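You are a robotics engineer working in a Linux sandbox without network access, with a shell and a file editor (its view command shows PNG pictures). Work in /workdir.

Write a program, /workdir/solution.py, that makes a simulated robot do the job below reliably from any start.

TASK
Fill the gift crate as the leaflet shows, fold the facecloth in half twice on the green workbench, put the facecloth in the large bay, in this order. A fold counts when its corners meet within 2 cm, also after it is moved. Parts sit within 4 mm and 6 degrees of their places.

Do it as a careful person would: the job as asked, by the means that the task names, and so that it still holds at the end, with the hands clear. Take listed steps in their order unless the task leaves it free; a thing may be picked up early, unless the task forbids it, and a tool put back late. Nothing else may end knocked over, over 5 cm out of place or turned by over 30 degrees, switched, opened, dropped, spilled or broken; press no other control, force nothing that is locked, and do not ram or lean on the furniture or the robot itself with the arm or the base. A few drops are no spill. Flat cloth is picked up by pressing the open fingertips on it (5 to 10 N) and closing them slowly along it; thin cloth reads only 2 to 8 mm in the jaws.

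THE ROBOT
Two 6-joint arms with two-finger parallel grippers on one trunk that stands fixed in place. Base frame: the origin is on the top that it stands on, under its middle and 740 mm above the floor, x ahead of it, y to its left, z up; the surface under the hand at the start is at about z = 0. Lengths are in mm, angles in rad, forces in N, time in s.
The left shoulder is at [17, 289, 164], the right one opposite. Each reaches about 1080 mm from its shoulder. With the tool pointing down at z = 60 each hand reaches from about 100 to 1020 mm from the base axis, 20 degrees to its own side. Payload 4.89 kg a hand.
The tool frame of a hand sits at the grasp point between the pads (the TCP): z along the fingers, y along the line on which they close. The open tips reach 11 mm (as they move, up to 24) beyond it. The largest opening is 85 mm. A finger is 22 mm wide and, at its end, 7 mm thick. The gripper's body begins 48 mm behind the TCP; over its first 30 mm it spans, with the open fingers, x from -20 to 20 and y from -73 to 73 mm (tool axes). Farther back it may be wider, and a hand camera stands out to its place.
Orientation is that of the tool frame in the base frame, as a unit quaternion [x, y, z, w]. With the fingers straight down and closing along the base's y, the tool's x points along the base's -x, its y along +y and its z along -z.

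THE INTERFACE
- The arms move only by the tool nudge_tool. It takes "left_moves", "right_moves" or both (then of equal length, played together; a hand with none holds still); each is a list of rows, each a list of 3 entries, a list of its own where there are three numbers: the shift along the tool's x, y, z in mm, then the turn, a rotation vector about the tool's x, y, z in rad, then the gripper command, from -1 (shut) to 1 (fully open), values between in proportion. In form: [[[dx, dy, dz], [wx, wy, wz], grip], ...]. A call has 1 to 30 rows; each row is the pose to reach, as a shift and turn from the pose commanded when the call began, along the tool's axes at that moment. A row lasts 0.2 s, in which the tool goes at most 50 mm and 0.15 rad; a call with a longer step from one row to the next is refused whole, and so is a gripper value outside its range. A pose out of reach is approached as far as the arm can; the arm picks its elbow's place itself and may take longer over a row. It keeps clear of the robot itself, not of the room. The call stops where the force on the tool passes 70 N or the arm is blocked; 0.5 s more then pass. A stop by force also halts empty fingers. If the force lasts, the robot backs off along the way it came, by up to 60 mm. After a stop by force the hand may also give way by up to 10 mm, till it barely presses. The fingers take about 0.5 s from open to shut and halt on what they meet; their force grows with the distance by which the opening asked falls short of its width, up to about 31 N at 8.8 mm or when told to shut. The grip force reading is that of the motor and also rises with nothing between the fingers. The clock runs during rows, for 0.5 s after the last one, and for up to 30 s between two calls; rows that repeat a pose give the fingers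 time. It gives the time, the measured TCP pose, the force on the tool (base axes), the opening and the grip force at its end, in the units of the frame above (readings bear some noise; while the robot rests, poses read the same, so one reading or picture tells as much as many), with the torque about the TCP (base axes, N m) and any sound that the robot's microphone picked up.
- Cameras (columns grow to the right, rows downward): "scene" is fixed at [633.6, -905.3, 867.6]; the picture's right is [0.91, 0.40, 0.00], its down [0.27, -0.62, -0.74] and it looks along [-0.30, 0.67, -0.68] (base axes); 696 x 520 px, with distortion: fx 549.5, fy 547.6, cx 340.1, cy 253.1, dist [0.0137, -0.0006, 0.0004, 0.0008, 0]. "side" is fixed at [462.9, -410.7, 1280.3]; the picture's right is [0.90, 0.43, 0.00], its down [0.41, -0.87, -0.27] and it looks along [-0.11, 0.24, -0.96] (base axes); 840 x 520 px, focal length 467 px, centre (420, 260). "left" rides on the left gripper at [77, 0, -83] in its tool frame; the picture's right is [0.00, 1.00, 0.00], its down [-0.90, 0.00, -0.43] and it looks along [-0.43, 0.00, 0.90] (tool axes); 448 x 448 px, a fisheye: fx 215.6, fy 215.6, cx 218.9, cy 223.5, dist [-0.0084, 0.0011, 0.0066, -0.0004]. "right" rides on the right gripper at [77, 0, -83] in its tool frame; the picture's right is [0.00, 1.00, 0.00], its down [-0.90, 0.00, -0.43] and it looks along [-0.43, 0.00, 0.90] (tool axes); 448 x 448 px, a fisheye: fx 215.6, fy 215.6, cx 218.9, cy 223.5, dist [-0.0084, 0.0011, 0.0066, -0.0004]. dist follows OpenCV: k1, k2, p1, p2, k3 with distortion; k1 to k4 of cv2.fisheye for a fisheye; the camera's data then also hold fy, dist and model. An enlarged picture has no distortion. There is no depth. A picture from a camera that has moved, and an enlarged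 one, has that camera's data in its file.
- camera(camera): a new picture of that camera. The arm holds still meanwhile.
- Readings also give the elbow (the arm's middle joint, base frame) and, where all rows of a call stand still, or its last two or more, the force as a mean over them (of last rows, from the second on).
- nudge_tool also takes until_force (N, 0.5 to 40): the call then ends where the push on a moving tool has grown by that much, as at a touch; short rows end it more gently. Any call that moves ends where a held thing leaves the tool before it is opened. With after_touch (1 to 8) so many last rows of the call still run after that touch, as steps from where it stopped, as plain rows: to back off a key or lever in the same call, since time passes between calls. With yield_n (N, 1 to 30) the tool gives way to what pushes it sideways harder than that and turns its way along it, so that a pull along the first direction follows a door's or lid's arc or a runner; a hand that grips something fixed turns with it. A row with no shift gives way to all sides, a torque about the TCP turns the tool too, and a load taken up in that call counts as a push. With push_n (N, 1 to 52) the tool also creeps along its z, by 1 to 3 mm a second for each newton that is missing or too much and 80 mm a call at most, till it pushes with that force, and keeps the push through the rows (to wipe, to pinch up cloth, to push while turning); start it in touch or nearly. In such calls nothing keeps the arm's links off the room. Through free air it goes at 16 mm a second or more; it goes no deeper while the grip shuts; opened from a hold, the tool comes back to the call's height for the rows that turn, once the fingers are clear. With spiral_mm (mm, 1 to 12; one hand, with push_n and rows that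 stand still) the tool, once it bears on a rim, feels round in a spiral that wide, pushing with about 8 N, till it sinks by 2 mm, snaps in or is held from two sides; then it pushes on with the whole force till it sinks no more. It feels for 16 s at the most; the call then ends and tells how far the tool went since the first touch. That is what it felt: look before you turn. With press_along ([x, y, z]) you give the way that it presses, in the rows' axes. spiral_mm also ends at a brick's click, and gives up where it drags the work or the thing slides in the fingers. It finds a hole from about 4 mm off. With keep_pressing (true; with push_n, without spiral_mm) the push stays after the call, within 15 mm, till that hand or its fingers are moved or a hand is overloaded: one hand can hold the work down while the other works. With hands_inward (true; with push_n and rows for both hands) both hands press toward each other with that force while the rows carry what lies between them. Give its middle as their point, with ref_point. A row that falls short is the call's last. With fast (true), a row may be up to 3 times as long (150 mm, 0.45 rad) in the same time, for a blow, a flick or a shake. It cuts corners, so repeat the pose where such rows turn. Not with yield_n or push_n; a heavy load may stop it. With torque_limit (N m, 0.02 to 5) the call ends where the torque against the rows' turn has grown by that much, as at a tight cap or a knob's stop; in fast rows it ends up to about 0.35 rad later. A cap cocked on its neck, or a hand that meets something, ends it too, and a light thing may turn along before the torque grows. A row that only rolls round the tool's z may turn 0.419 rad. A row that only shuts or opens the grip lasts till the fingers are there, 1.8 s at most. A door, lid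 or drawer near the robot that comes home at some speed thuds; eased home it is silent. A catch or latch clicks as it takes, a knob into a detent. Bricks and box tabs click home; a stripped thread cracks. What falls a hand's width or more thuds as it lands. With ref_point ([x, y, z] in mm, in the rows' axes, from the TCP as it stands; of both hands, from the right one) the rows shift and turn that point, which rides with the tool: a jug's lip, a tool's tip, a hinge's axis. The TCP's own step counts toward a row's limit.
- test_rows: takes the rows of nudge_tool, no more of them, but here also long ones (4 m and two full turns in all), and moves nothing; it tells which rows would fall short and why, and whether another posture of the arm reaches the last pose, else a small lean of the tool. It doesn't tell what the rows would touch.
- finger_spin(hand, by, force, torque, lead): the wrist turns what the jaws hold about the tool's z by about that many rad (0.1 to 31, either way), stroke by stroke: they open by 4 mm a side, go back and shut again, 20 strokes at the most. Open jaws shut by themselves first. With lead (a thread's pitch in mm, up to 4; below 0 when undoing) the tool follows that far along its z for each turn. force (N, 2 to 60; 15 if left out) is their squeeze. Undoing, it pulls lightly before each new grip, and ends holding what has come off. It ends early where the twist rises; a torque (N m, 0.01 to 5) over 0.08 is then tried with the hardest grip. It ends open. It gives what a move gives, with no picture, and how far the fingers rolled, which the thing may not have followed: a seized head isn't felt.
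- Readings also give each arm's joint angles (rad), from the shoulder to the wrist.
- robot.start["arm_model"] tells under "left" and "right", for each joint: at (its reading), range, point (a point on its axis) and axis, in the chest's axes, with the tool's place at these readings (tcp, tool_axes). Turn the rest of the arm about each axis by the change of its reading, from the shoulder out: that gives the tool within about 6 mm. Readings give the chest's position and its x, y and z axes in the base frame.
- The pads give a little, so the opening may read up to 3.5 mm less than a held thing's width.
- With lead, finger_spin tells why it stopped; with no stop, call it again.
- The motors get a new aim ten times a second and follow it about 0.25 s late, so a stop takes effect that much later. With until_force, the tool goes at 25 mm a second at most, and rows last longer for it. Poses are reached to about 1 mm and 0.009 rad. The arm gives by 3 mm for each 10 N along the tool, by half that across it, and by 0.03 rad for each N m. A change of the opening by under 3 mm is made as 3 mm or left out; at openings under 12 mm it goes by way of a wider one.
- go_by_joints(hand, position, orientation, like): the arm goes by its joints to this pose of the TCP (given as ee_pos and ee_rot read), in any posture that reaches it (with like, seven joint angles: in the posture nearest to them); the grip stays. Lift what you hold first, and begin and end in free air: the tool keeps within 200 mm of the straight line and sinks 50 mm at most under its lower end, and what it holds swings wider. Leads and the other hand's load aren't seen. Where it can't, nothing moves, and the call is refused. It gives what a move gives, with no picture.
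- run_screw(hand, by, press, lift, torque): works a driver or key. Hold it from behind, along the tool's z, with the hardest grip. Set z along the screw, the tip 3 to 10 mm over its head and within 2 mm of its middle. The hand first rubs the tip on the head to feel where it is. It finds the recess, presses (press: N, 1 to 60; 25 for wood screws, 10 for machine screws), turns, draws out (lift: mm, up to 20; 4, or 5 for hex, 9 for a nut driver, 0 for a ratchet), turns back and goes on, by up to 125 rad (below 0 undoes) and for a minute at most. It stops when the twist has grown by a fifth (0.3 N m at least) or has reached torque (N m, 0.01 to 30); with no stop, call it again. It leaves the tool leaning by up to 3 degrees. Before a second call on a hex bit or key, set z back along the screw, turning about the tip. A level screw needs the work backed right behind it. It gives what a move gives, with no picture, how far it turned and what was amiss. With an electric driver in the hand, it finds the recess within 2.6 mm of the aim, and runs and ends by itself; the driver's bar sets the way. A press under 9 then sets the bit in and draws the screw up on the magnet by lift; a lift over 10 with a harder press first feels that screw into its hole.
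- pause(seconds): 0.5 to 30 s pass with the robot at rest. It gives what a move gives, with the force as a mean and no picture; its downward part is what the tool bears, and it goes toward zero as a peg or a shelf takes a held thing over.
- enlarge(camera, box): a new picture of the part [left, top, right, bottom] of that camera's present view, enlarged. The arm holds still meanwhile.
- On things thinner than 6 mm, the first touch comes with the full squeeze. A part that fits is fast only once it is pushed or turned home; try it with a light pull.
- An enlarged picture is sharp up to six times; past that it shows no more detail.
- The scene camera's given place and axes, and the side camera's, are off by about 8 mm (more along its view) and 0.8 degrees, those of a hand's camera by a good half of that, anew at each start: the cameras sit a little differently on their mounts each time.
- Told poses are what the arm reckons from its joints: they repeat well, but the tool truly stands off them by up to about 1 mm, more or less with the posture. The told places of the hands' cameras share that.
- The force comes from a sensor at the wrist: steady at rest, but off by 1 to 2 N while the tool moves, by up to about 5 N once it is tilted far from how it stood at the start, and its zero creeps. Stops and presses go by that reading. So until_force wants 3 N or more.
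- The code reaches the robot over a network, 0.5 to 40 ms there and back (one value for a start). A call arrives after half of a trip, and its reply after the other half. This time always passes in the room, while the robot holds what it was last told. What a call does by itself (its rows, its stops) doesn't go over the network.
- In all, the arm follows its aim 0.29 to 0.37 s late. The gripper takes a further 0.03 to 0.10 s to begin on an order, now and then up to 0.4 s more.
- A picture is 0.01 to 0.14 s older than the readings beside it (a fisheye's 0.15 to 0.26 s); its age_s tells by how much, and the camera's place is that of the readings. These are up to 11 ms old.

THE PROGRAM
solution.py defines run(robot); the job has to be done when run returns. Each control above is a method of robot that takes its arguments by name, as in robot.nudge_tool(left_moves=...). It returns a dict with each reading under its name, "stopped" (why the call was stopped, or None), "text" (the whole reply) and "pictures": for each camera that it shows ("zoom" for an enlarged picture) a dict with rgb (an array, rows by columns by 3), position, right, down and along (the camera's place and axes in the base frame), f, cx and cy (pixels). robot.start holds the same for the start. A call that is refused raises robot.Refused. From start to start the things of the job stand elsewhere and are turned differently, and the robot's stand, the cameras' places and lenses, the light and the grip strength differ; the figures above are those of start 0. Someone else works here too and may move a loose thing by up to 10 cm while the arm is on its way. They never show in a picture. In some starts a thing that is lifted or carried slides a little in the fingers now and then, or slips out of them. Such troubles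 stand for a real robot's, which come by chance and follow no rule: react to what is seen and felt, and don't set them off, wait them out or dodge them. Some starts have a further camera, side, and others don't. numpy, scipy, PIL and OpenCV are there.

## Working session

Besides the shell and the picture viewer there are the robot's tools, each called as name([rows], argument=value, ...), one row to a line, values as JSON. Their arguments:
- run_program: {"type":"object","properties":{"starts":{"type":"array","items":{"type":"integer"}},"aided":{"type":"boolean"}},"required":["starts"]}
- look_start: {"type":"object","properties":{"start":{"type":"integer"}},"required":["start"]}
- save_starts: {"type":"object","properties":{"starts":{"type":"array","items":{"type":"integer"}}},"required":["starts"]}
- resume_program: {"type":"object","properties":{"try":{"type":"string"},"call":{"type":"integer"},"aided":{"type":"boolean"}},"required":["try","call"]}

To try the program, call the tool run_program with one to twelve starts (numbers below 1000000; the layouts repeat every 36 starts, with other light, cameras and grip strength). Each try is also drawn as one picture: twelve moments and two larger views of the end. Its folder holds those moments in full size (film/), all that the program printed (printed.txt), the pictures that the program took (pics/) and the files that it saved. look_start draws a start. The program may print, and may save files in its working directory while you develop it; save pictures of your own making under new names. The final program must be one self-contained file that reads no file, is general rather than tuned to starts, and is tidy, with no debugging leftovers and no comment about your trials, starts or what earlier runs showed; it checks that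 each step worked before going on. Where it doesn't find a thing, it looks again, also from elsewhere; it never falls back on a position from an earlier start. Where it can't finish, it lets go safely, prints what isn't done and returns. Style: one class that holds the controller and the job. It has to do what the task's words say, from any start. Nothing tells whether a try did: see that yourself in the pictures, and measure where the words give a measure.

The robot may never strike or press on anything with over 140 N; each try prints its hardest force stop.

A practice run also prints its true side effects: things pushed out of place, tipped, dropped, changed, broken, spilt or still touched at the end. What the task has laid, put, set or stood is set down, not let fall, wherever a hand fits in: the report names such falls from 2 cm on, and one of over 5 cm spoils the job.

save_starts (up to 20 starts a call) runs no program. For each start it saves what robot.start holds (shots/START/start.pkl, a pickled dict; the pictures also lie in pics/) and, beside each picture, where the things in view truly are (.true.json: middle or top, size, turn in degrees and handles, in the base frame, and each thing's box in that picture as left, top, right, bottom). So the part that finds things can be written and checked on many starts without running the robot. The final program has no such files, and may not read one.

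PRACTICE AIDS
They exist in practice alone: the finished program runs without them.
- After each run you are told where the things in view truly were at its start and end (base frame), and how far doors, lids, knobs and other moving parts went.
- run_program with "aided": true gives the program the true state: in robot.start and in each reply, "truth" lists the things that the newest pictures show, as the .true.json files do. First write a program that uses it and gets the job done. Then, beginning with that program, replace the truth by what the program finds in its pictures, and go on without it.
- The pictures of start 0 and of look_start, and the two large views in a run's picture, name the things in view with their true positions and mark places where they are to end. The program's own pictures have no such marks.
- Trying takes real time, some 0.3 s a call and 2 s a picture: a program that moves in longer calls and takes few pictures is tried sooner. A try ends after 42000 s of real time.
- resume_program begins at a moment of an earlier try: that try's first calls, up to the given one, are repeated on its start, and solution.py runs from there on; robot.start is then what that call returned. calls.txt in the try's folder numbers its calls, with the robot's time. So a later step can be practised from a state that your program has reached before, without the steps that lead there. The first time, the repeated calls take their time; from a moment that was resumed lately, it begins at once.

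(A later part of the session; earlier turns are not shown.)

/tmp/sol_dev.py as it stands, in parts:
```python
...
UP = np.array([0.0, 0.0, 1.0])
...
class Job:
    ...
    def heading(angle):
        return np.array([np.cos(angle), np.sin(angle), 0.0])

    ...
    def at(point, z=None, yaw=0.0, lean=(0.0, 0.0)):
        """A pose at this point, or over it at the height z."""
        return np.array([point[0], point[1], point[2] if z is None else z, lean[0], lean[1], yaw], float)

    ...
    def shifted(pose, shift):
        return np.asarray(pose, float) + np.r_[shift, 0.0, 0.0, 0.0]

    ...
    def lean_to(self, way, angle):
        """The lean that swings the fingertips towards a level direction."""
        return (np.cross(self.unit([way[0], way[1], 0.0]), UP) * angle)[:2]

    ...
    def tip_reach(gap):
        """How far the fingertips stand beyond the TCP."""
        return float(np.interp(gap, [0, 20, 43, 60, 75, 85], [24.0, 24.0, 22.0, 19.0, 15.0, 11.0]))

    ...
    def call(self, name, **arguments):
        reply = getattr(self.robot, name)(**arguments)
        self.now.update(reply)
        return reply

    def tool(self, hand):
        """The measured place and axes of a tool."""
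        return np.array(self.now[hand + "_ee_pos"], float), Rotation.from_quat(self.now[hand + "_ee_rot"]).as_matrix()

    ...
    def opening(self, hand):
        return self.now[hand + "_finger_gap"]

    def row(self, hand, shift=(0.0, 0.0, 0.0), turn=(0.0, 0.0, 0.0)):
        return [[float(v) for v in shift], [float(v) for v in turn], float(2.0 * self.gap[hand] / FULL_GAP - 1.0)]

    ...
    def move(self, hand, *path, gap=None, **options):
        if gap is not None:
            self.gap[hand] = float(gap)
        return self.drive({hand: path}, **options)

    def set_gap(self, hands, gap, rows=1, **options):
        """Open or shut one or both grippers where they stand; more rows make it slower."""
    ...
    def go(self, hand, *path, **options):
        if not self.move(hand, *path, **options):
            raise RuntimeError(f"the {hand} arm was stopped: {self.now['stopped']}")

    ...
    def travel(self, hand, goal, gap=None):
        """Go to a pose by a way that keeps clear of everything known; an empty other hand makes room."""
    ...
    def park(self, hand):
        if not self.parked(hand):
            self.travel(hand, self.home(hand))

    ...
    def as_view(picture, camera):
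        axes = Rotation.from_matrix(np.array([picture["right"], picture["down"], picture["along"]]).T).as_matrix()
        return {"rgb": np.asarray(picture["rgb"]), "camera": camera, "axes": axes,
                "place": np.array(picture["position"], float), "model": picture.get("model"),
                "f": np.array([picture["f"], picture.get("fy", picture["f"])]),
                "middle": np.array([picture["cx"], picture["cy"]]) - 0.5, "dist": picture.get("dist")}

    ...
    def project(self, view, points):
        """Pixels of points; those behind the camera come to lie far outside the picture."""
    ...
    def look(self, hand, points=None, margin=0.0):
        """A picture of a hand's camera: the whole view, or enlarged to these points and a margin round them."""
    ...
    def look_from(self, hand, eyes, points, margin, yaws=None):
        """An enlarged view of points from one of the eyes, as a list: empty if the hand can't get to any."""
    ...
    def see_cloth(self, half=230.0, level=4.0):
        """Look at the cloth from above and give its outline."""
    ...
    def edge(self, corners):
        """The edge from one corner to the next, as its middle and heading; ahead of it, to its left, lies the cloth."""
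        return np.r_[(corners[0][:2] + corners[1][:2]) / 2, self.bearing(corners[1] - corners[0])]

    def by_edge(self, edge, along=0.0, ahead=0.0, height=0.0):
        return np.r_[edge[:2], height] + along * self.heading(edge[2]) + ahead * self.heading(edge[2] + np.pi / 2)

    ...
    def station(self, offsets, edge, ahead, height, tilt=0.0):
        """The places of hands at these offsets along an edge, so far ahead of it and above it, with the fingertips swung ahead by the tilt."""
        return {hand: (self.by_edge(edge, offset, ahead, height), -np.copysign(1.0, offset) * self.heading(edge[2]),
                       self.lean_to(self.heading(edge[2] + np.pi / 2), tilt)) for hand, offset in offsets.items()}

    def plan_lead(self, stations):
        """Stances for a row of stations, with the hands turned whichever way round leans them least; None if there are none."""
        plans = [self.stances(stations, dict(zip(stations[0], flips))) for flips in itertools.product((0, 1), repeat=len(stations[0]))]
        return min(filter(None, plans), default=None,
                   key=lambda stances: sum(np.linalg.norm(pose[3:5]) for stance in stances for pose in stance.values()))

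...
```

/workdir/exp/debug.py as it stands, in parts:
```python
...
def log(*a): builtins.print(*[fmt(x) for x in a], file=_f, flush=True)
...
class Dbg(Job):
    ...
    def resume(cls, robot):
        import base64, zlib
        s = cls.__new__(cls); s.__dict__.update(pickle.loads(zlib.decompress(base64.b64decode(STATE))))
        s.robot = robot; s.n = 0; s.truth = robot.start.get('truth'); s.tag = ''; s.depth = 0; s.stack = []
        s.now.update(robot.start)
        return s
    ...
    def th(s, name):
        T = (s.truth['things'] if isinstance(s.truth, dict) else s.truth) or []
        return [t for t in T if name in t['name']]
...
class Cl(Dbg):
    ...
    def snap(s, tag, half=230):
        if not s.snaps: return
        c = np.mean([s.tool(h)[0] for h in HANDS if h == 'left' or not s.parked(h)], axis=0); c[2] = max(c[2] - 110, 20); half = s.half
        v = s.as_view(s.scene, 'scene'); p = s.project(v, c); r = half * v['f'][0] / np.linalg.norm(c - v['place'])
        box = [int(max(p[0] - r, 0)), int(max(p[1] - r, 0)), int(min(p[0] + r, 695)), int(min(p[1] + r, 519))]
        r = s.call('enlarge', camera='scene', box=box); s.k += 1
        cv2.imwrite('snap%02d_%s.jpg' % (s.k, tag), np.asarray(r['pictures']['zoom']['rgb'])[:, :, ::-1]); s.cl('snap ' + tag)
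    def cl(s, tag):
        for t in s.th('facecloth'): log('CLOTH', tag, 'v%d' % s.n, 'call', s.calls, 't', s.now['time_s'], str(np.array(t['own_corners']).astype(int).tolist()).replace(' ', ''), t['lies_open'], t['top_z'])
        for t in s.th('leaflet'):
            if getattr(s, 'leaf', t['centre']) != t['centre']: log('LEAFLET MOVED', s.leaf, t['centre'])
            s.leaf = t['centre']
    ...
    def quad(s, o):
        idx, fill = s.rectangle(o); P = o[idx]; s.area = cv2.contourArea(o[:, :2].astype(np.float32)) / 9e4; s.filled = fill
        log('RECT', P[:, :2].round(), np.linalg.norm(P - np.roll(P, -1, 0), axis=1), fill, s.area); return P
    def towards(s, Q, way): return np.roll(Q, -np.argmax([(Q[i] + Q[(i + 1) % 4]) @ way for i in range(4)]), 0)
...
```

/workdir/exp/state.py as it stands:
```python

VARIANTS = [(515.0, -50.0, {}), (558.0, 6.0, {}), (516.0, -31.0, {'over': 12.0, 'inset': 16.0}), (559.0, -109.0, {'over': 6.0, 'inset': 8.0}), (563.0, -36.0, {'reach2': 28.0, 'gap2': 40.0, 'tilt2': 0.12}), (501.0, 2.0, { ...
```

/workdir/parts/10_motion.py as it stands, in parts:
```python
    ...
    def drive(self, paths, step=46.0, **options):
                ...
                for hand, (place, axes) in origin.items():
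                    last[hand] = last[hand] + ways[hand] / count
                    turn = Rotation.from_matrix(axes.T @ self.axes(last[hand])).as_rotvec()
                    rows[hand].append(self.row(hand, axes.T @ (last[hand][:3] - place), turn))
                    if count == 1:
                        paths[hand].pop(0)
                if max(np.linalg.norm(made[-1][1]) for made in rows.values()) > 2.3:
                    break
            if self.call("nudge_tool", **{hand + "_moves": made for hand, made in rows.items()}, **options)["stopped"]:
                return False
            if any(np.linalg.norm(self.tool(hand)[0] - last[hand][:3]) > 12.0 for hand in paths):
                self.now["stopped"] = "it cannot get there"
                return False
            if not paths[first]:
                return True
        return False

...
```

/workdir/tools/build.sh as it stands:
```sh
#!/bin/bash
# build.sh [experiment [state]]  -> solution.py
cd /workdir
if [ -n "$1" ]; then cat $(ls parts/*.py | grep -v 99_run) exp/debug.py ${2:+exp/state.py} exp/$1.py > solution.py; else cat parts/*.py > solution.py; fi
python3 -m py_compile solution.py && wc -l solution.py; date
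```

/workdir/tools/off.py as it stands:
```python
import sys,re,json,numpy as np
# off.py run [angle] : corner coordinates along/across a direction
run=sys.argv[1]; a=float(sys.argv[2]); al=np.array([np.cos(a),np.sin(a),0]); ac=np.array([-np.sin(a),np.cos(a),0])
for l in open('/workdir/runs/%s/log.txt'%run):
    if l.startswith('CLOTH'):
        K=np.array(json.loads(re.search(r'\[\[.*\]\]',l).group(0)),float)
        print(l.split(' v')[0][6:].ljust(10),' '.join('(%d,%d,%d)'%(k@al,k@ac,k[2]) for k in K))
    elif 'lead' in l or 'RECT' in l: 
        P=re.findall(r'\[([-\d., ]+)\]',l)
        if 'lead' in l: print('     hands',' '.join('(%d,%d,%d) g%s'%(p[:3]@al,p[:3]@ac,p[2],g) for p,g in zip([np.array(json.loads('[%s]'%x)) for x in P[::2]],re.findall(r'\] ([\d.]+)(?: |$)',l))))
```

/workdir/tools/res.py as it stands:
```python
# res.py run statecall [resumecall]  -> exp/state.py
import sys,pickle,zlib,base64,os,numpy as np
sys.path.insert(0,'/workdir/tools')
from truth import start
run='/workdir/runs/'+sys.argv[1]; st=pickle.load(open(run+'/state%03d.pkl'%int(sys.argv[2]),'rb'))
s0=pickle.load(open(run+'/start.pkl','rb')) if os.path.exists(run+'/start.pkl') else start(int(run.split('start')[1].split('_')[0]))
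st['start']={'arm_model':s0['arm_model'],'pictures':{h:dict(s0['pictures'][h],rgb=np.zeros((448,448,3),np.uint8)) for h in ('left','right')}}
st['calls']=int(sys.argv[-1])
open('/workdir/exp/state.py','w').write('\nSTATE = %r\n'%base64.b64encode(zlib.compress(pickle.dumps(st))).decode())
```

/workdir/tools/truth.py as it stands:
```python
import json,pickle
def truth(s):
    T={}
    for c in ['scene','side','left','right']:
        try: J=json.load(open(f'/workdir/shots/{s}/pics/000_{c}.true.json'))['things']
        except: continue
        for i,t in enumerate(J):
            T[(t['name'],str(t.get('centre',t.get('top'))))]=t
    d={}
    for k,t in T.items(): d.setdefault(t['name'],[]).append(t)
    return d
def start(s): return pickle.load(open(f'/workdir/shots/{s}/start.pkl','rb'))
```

View /workdir/view/a.png

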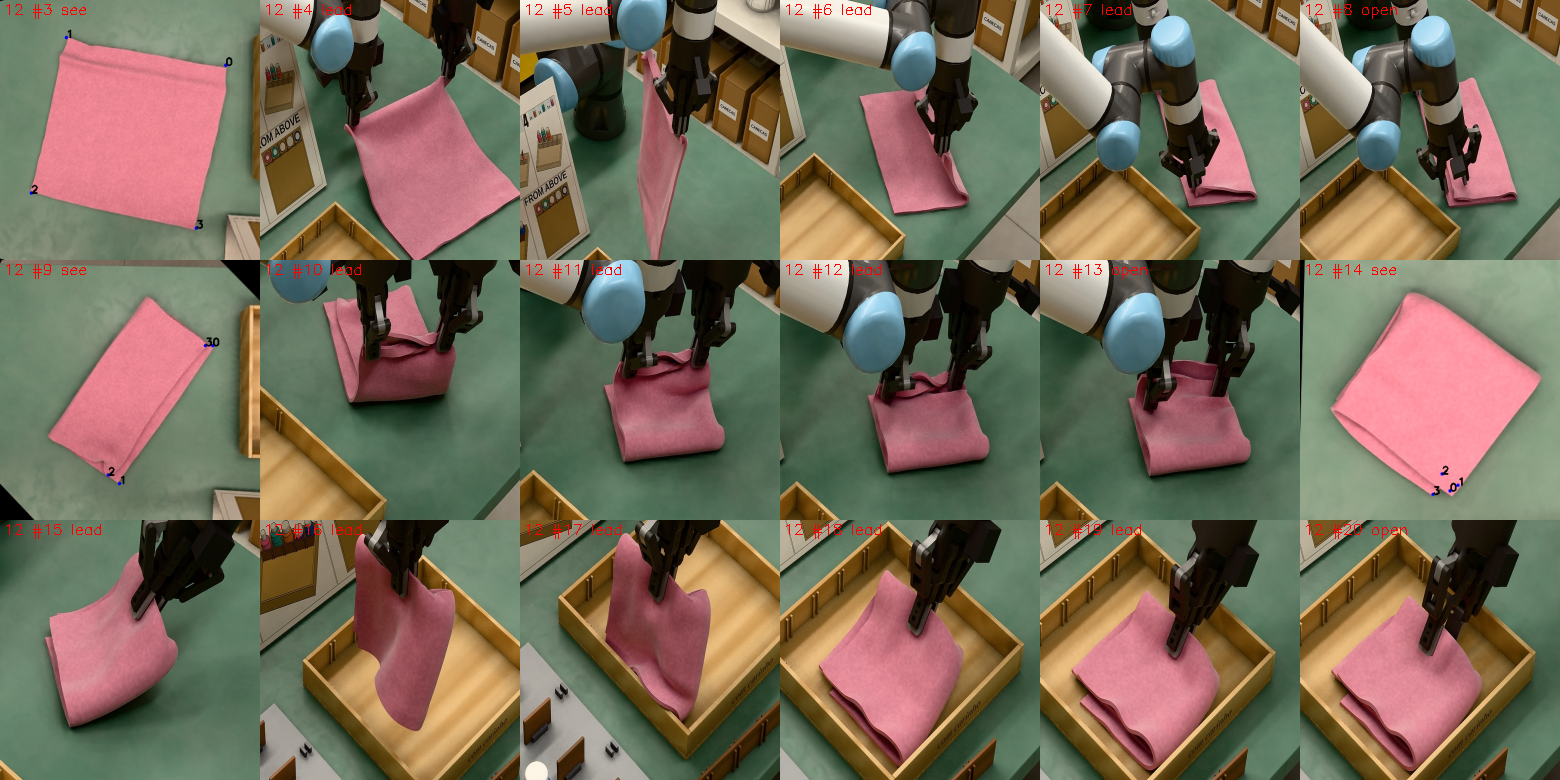

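```bash
cd /workdir
cat > exp/c12.py <<'E'

def side(s, tag, p, half=60):
    v = s.look('right', p[None], half); s.k += 1
    cv2.imwrite('snap%02d_%s.jpg' % (s.k, tag), v['rgb'][:, :, ::-1]); s.cl('snap ' + tag); log('   ', s.pose('left'), s.now['left_force'], s.opening('left'))

def run(robot):
    s = Cl.resume(robot); s.k = 0; al = s.lane[2]; ac = s.lane[1]
    try:
        for gap, reach, tilt, push, tilt2 in VAR:
            s.park('right')
            Q = s.towards(s.quad(s.see_cloth(130, 15)), al); e = s.edge(Q); w = np.linalg.norm(Q[1] - Q[0]) / 2
            st = s.plan_lead([s.station({'left': -w + 35}, e, reach, z, tilt) for z in (0.0, 70.0)])
            pin = s.by_edge(e, -w + 35, reach, 22.0); fw = s.heading(e[2] + np.pi / 2)
            low, high = [x['left'] for x in st]; sg = np.sign(s.axes(low)[:, 1] @ fw)
            def pose(g, t, z):
                p = s.at(pin, z, low[5], s.lean_to(fw, t)); A = s.axes(p)
                return s.shifted(p, -A @ [0, sg * g / 2, s.tip_reach(g)])
            s.travel('left', pose(gap, tilt, 90), gap=gap)
            tgt = pin - 15 * fw - 20 * ac
            s.look_from('right', [tgt - r * ac + z * UP for r, z in ((230, 130), (260, 170), (280, 230))], tgt[None], 60)
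            s.go('left', pose(gap, tilt, 45)); s.move('left', pose(gap, tilt, 0), step=4.0, until_force=4.0)
            s.call('nudge_tool', left_moves=[s.row('left')] * 4, push_n=push); side(s, 'pin', tgt)
            p = s.pose('left'); z = (p[:3] + s.axes(p) @ [0, sg * gap / 2, s.tip_reach(gap)])[2]; log('pin z', z)
            for a, b in ((0, 0.35), (0.35, 0.65), (0.65, 1.0)):
                place, axes = s.tool('left'); rows = []; P0 = pose(gap * (1 - a), tilt + a * (tilt2 - tilt), z); A0 = s.axes(P0)
                for u in np.linspace(a, b, 5)[1:]:
                    s.gap['left'] = gap * (1 - u); g = max(gap * (1 - u), 20); q = pose(g, tilt + u * (tilt2 - tilt), z)
                    rows.append(s.row('left', A0.T @ (q[:3] - P0[:3]), Rotation.from_matrix(A0.T @ s.axes(q)).as_rotvec()))
                s.call('nudge_tool', left_moves=rows + rows[-1:], push_n=push); side(s, 'c', tgt)
            p = s.pose('left'); s.go('left', s.shifted(p, 55 * UP + 12 * fw), step=12); side(s, 'up', tgt + 25 * UP)
            s.go('left', s.shifted(p, 4 * UP), step=12); s.set_gap('left', 60, rows=3); s.go('left', s.shifted(p, 80 * UP - 15 * fw), step=16); side(s, 'off', tgt)
    except Exception: log(traceback.format_exc())
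    log('END', s.calls, s.now['time_s'])
VAR = [(75.0, 58.0, 0.28, 20.0, 0.28), (66.0, 52.0, 0.33, 20.0, -0.3), (85.0, 72.0, 0.25, 20.0, 0.25)]
E
python3 tools/res.py 026_start1 115; tools/build.sh c12 state
```

```text
1996 solution.py
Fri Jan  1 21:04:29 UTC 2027
```

resume_program(try="026_start1", call=115, aided=true)

```text
start 1: the program ran to its end; ended at 381 s after 67 calls; force stops 0; side effects: none; picture: runs/032_start1/film.png
truly, at the start (base frame, mm): pine gift crate middle [558.0, 6.0, 20.0], turned 95.0 degrees; long divider middle [550.0, -183.0, 26.0], turned 180.0 degrees; short divider middle [649.0, -240.0, 26.0], turned 90.0 degrees; short divider middle [583.0, -240.0, 26.0], turned 90.0 degrees; short divider middle [517.0, -240.0, 26.0], turned 90.0 degrees; short divider middle [451.0, -240.0, 26.0], turned 90.0 degrees; pink serum bottle middle [649.0, -472.0, 42.0], turned 16.0 degrees; teal toner flask middle [743.0, -223.0, 48.0], turned -59.0 degrees; orange sun lotion bottle middle [569.0, -469.0, 20.0], turned 175.0 degrees; purple night cream jar middle [413.0, -454.0, 28.0], turned -86.0 degrees; blue cleanser bottle middle [600.0, -310.0, 47.0], turned -180.0 degrees; facecloth middle [524.0, 361.0, 23.0], its own corners [[501.0, 292.0, 3.0], [581.0, 358.0, 3.0], [535.0, 511.0, 3.0], [458.0, 282.0, 3.0]], 30% lying open; green workbench top [350.0, 80.0, 0.0], turned 90.0 degrees; large bay top [585.0, 8.0, 5.0], turned 95.0 degrees; board of gift parts middle [550.0, -280.0, 8.0], turned 90.0 degrees; gift set leaflet middle [236.0, -42.0, 133.0], turned 76.0 degrees
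truly, at the end (base frame, mm): pine gift crate middle [558.0, 6.0, 20.0], turned 95.0 degrees; long divider middle [550.0, -183.0, 26.0], turned 180.0 degrees; short divider middle [649.0, -240.0, 26.0], turned 90.0 degrees; short divider middle [583.0, -240.0, 26.0], turned 90.0 degrees; short divider middle [517.0, -240.0, 26.0], turned 90.0 degrees; short divider middle [451.0, -240.0, 26.0], turned 90.0 degrees; pink serum bottle middle [649.0, -472.0, 42.0], turned 16.0 degrees; teal toner flask middle [743.0, -223.0, 48.0], turned -59.0 degrees; orange sun lotion bottle middle [569.0, -469.0, 20.0], turned 175.0 degrees; purple night cream jar middle [413.0, -454.0, 28.0], turned -86.0 degrees; blue cleanser bottle middle [600.0, -310.0, 47.0], turned -180.0 degrees; facecloth middle [374.0, 372.0, 15.0], its own corners [[271.0, 371.0, 12.0], [289.0, 356.0, 27.0], [276.0, 364.0, 4.0], [282.0, 354.0, 9.0]], 26% lying open; green workbench top [350.0, 80.0, 0.0], turned 90.0 degrees; large bay top [585.0, 8.0, 5.0], turned 95.0 degrees; gift set leaflet middle [252.0, -47.0, 133.0], turned 80.0 degrees; board of gift parts middle [550.0, -280.0, 8.0], turned 90.0 degrees
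```

```bash
cd /workdir; R=$(ls runs | tail -1); python3 tools/off.py $R -0.4; grep -E "^    \[|pin z|Error|STOP" runs/$R/log.txt | sed 's/\.0\b//g; s/, /,/g' | cut -c1-100; cd tools; python3 sn.py 7 230 $R
```

```text
see        (142,423,12) (175,427,23) (156,422,4) (166,420,9)
snap pin   (142,423,12) (175,427,24) (156,422,4) (166,420,9)
snap c     (140,426,12) (170,428,25) (154,423,4) (161,421,9)
snap c     (141,425,12) (171,427,25) (155,423,4) (163,420,9)
snap c     (142,426,12) (172,427,25) (156,423,4) (164,420,9)
snap up    (138,427,10) (166,426,23) (151,424,4) (160,421,9)
snap open  (130,431,11) (160,428,25) (145,427,4) (152,423,9)
snap off   (130,431,11) (160,428,25) (145,427,4) (152,423,9)
see        (130,431,11) (160,428,25) (145,427,4) (152,423,9)
snap pin   (131,432,11) (160,428,25) (145,427,4) (152,423,9)
snap c     (135,429,11) (167,426,26) (149,425,4) (156,422,9)
snap c     (141,427,11) (173,426,28) (153,424,4) (161,422,9)
snap c     (139,430,11) (176,428,32) (152,425,4) (160,422,9)
snap up    (139,428,10) (170,423,22) (152,424,4) (162,421,9)
snap open  (119,441,12) (152,432,27) (129,436,4) (138,432,9)
snap off   (118,441,12) (149,432,23) (128,437,4) (137,431,9)
see        (118,441,12) (149,432,23) (128,437,4) (137,431,9)
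snap pin   (119,442,12) (151,433,27) (128,437,4) (137,431,9)
snap c     (117,443,12) (150,435,32) (127,439,5) (136,433,9)
snap c     (118,444,12) (153,437,34) (127,439,5) (136,434,9)
snap c     (117,445,11) (152,437,34) (126,440,5) (136,435,9)
snap up    (118,436,7) (134,434,27) (127,431,3) (137,427,8)
snap open  (106,447,12) (128,440,28) (112,442,4) (121,435,9)
snap off   (105,447,12) (127,440,27) (112,442,4) (121,435,9)
 STOP 123  the force on the tool changed by as much as was a [439.4,318.5,25.2,0.08,0.26,1.26] [-1.3
    [439.5,318.4,20.6,0.08,0.25,1.26] [3.7,-1.7,10.1] 77.5
pin z 15.7
    [426.8,322.7,24.2,0.08,0.26,1.26] [2.6,-4.3,15.9] 50.4
    [416.7,326,28.1,0.09,0.27,1.26] [3.8,0.7,16.4] 25.2
    [413,327.7,30.8,0.09,0.27,1.26] [-2.3,2.7,23.4] 12.5
    [399.5,331.4,78,0.08,0.27,1.26] [-0.8,0.1,-0.6] 11.3
    [426.4,323.1,110.4,0.09,0.26,1.26] [-1.1,0.3,-0.3] 60.5
 STOP 146  the force on the tool changed by as much as was a [426.8,309.2,28.6,0.14,0.3,1.12] [-1,0.
    [427,309.5,22.6,0.14,0.28,1.12] [3.4,-2.2,8.1] 67.9
pin z 16.27
    [410.6,317.1,25.6,0.06,0.1,1.12] [-3.3,2.8,12] 45.1
    [400.7,322.4,29.5,-0.04,-0.08,1.12] [4.8,-3.5,21] 28.1
    [393.8,325.9,34.8,-0.13,-0.28,1.12] [3,-1.9,30.2] 10.8
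    [380.2,331.7,79.4,-0.13,-0.27,1.12] [1.1,0.8,-0.9] 10.8
    [407.8,319.9,112.8,-0.13,-0.28,1.12] [0.8,0.5,0.2] 60
 STOP 167  the force on the tool changed by as much as was a [396.2,318.7,22,0.14,0.2,0.95] [-1,-0.2
    [397.5,317.5,18.8,0.13,0.18,0.95] [5.2,-4.5,15] 86.4
pin z 17.44
    [385.8,326.8,26.2,0.14,0.19,0.95] [4.8,-3.5,16.2] 56.4
    [375.4,334.6,28.2,0.14,0.2,0.96] [3.8,-3.6,16.8] 29.3
    [370.6,337.2,29.6,0.15,0.2,0.95] [1.4,-1.2,21.1] 19.2
    [358.4,345.1,78.1,0.14,0.2,0.95] [-0.8,0.4,-0.6] 17.5
    [381.5,329.5,107.3,0.14,0.2,0.95] [-0.9,0.6,-0.1] 60
```

View /workdir/view/a.png

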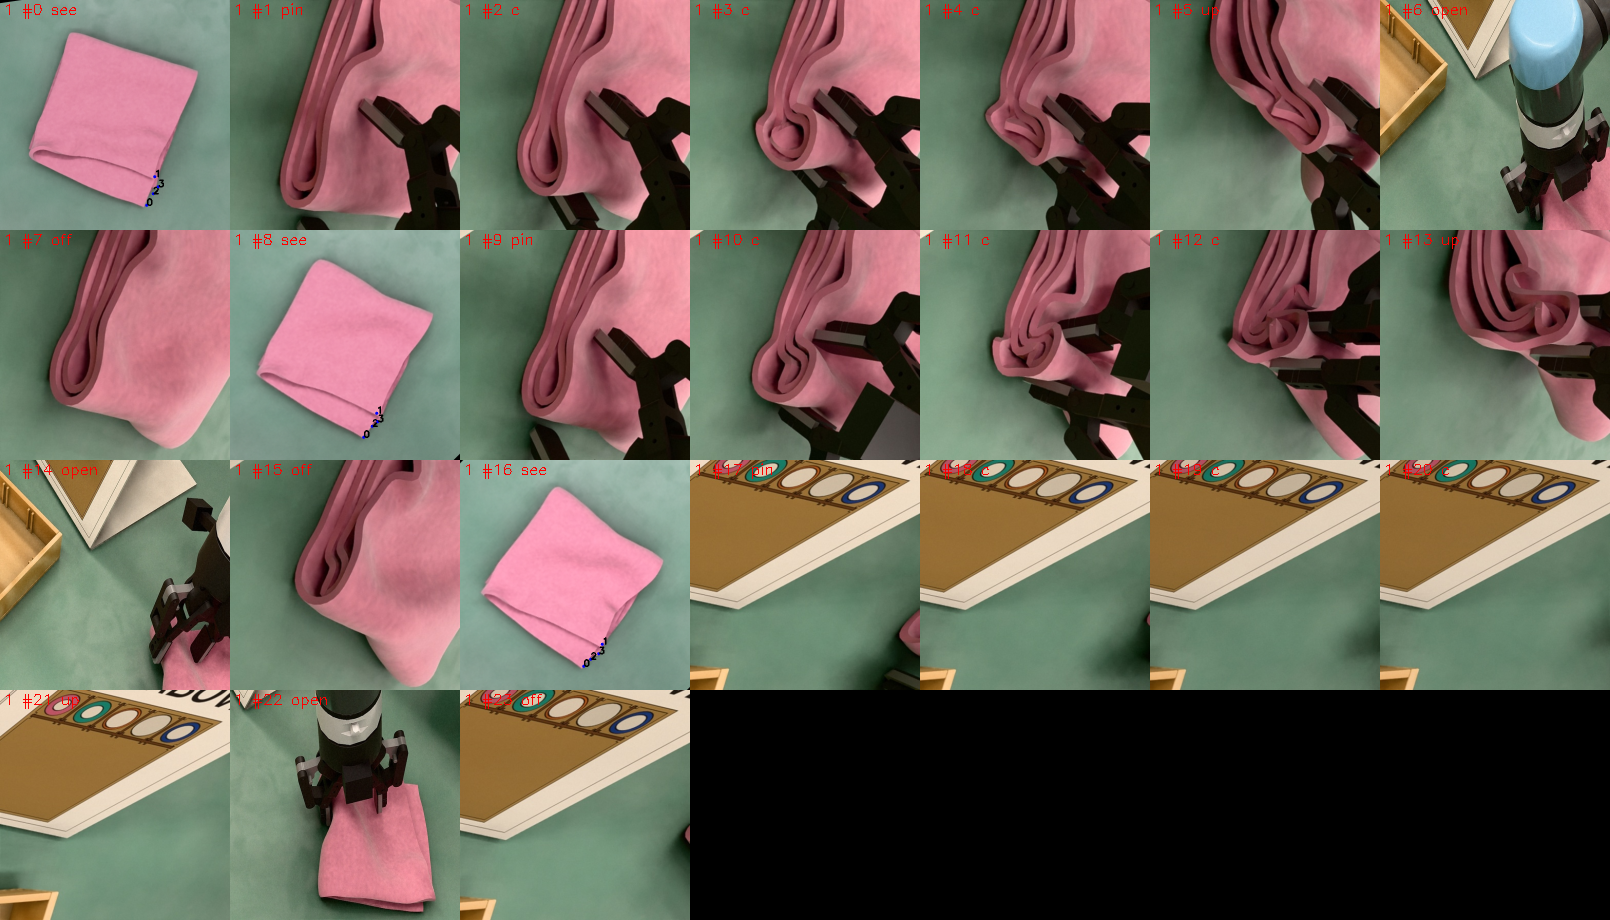

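```bash
cd /workdir
ls runs/031_start8/state*; cat > exp/c13.py <<'E'

def side(s, tag, c, half=55):
    v = s.as_view(s.scene, 'scene'); p = s.project(v, c); r = half * v['f'][0] / np.linalg.norm(c - v['place'])
    r = s.call('enlarge', camera='scene', box=[int(p[0] - r), int(p[1] - r), int(p[0] + r), int(p[1] + r)]); s.k += 1
    cv2.imwrite('snap%02d_%s.jpg' % (s.k, tag), np.asarray(r['pictures']['zoom']['rgb'])[:, :, ::-1]); s.cl('snap ' + tag)
    K = np.array(s.th('facecloth')[0]['own_corners'], float); k = K[np.argmin(np.linalg.norm(K - c, axis=1))]
    p, A = s.tool('left'); t = p + A[:, 2] * 24
    log('T', tag, 'corner out %.0f up %.0f z %.0f gap %.1f f %.0f' % (-(k - t) @ s.fw, k[2] - t[2], k[2], s.opening('left'), s.now['left_force'][2]), 'vs pin %.0f' % (-(k - s.pin) @ s.fw))

def run(robot):
    s = Cl.resume(robot); s.k = 0; s.snaps = False; al = s.heading(s.lane[2])
    try:
        s.park('right')
        for n, (gap, reach, tilt, push, tilt2) in enumerate(VAR):
            side(s, 'x', np.array([450., 300, 0]), 230) if 0 else s.call('camera', camera='scene')
            K = np.array(s.th('facecloth')[0]['own_corners'], float) * [1, 1, 0]; e = s.edge(K[[2, 3]]); w = np.linalg.norm(K[2] - K[3]) / 2
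            off = (w - 20) * (1 if n % 2 == 0 else -1); reach -= 3
            st = s.plan_lead([s.station({'left': off}, e, reach, z, tilt) for z in (0.0, 70.0)])
            pin = s.pin = s.by_edge(e, off, reach, 5.0); fw = s.fw = s.heading(e[2] + np.pi / 2); log('T', VAR[n])
            low, high = [x['left'] for x in st]; sg = np.sign(s.axes(low)[:, 1] @ fw)
            def pose(g, t, z, d=0.0):
                p = s.at(pin + d * fw, z, low[5], s.lean_to(fw, t)); A = s.axes(p)
                return s.shifted(p, -A @ [0, sg * g / 2, s.tip_reach(g)])
            s.travel('left', pose(gap, tilt, 90), gap=gap); tgt = pin - 5 * fw + 15 * UP
            s.go('left', pose(gap, tilt, 25)); s.move('left', pose(gap, tilt, -10), step=4.0, until_force=4.0)
            s.call('nudge_tool', left_moves=[s.row('left')] * 4, push_n=push)
            p = s.pose('left'); z = (p[:3] + s.axes(p) @ [0, sg * gap / 2, s.tip_reach(gap)])[2]
            for a, b in ((0, 0.6), (0.6, 1.0)):
                rows = []; P0 = pose(gap * (1 - a), tilt + a * (tilt2 - tilt), z); A0 = s.axes(P0)
                for u in np.linspace(a, b, 5)[1:]:
                    s.gap['left'] = gap * (1 - u); g = max(gap * (1 - u), 3); q = pose(g, tilt + u * (tilt2 - tilt), z)
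                    rows.append(s.row('left', A0.T @ (q[:3] - P0[:3]), Rotation.from_matrix(A0.T @ s.axes(q)).as_rotvec()))
                s.call('nudge_tool', left_moves=rows + rows[-1:] * 2, push_n=push); side(s, 'c', tgt)
            s.go('left', pose(3, tilt2, 20, 0), pose(3, 0, 45, 8), step=12); side(s, 'up', tgt + 30 * UP)
            s.go('left', pose(3, 0.3, 8), step=12); s.set_gap('left', 34, rows=3); side(s, 'open', tgt)
            p = s.pose('left'); s.go('left', s.shifted(p, 14 * UP - 22 * fw), s.shifted(p, 90 * UP - 26 * fw), step=16); side(s, 'off', tgt)
    except Exception: log(traceback.format_exc())
    log('END', s.calls, s.now['time_s'])
VAR = [(40., 24., 0.12, 15., 0.12), (40., 24., 0.12, 7., 0.12), (46., 32., 0.11, 15., 0.11), (46., 32., 0.11, 15., -0.4), (36., 20., 0.14, 15., -0.3), (58., 44., 0.08, 15., 0.08)]
E
C=$(ls runs/031_start8/state* | tail -1 | sed 's/.*state0*//; s/.pkl//'); echo $C; python3 tools/res.py 031_start8 $C; tools/build.sh c13 state
```

```text
runs/031_start8/state000.pkl
runs/031_start8/state003.pkl
runs/031_start8/state014.pkl
runs/031_start8/state017.pkl
runs/031_start8/state033.pkl
runs/031_start8/state048.pkl
runs/031_start8/state064.pkl
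runs/031_start8/state079.pkl
79
2001 solution.py
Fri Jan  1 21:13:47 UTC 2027
```

```bash
cd /workdir; ls; ls parts exp tools; wc -l parts/*.py
```

```text
__pycache__
exp
parts
pics
runs
shots
solution.py
start0
tools
view
exp:
c1.py
c10.py
c11.py
c12.py
c13.py
c2.py
c3.py
c4.py
c5.py
c6.py
c7.py
c8.py
c9.py
d1.py
debug.py
e1.py
e2.py
e3.py
e4.py
lib0.py
state.py
state_020_90.py

parts:
00_head.py
10_motion.py
20_camera.py
25_fit.py
27_find.py
30_scene.py
35_parts.py
40_cloth.py
90_job.py

tools:
arm.py
build.sh
cl.sh
colours.py
cv.py
dev.py
lanes.sh
last.sh
mont.py
off.py
res.py
scatter.py
sn.py
sum.py
t_al.py
t_c1.py
t_dims.py
t_div.py
t_f2.py
t_f3.py
t_f4.py
t_f5.py
t_f6.py
t_find.py
t_l12.py
t_lane.py
t_leaf.py
t_lying.py
t_map.py
t_plan.py
t_prof.py
t_r1.py
t_strip.py
t_way.py
t_x.py
truth.py
var.py
vv.py
    75 parts/00_head.py
   328 parts/10_motion.py
   117 parts/20_camera.py
   175 parts/25_fit.py
   160 parts/27_find.py
   149 parts/30_scene.py
   431 parts/35_parts.py
   378 parts/40_cloth.py
    23 parts/90_job.py
  1836 total
```

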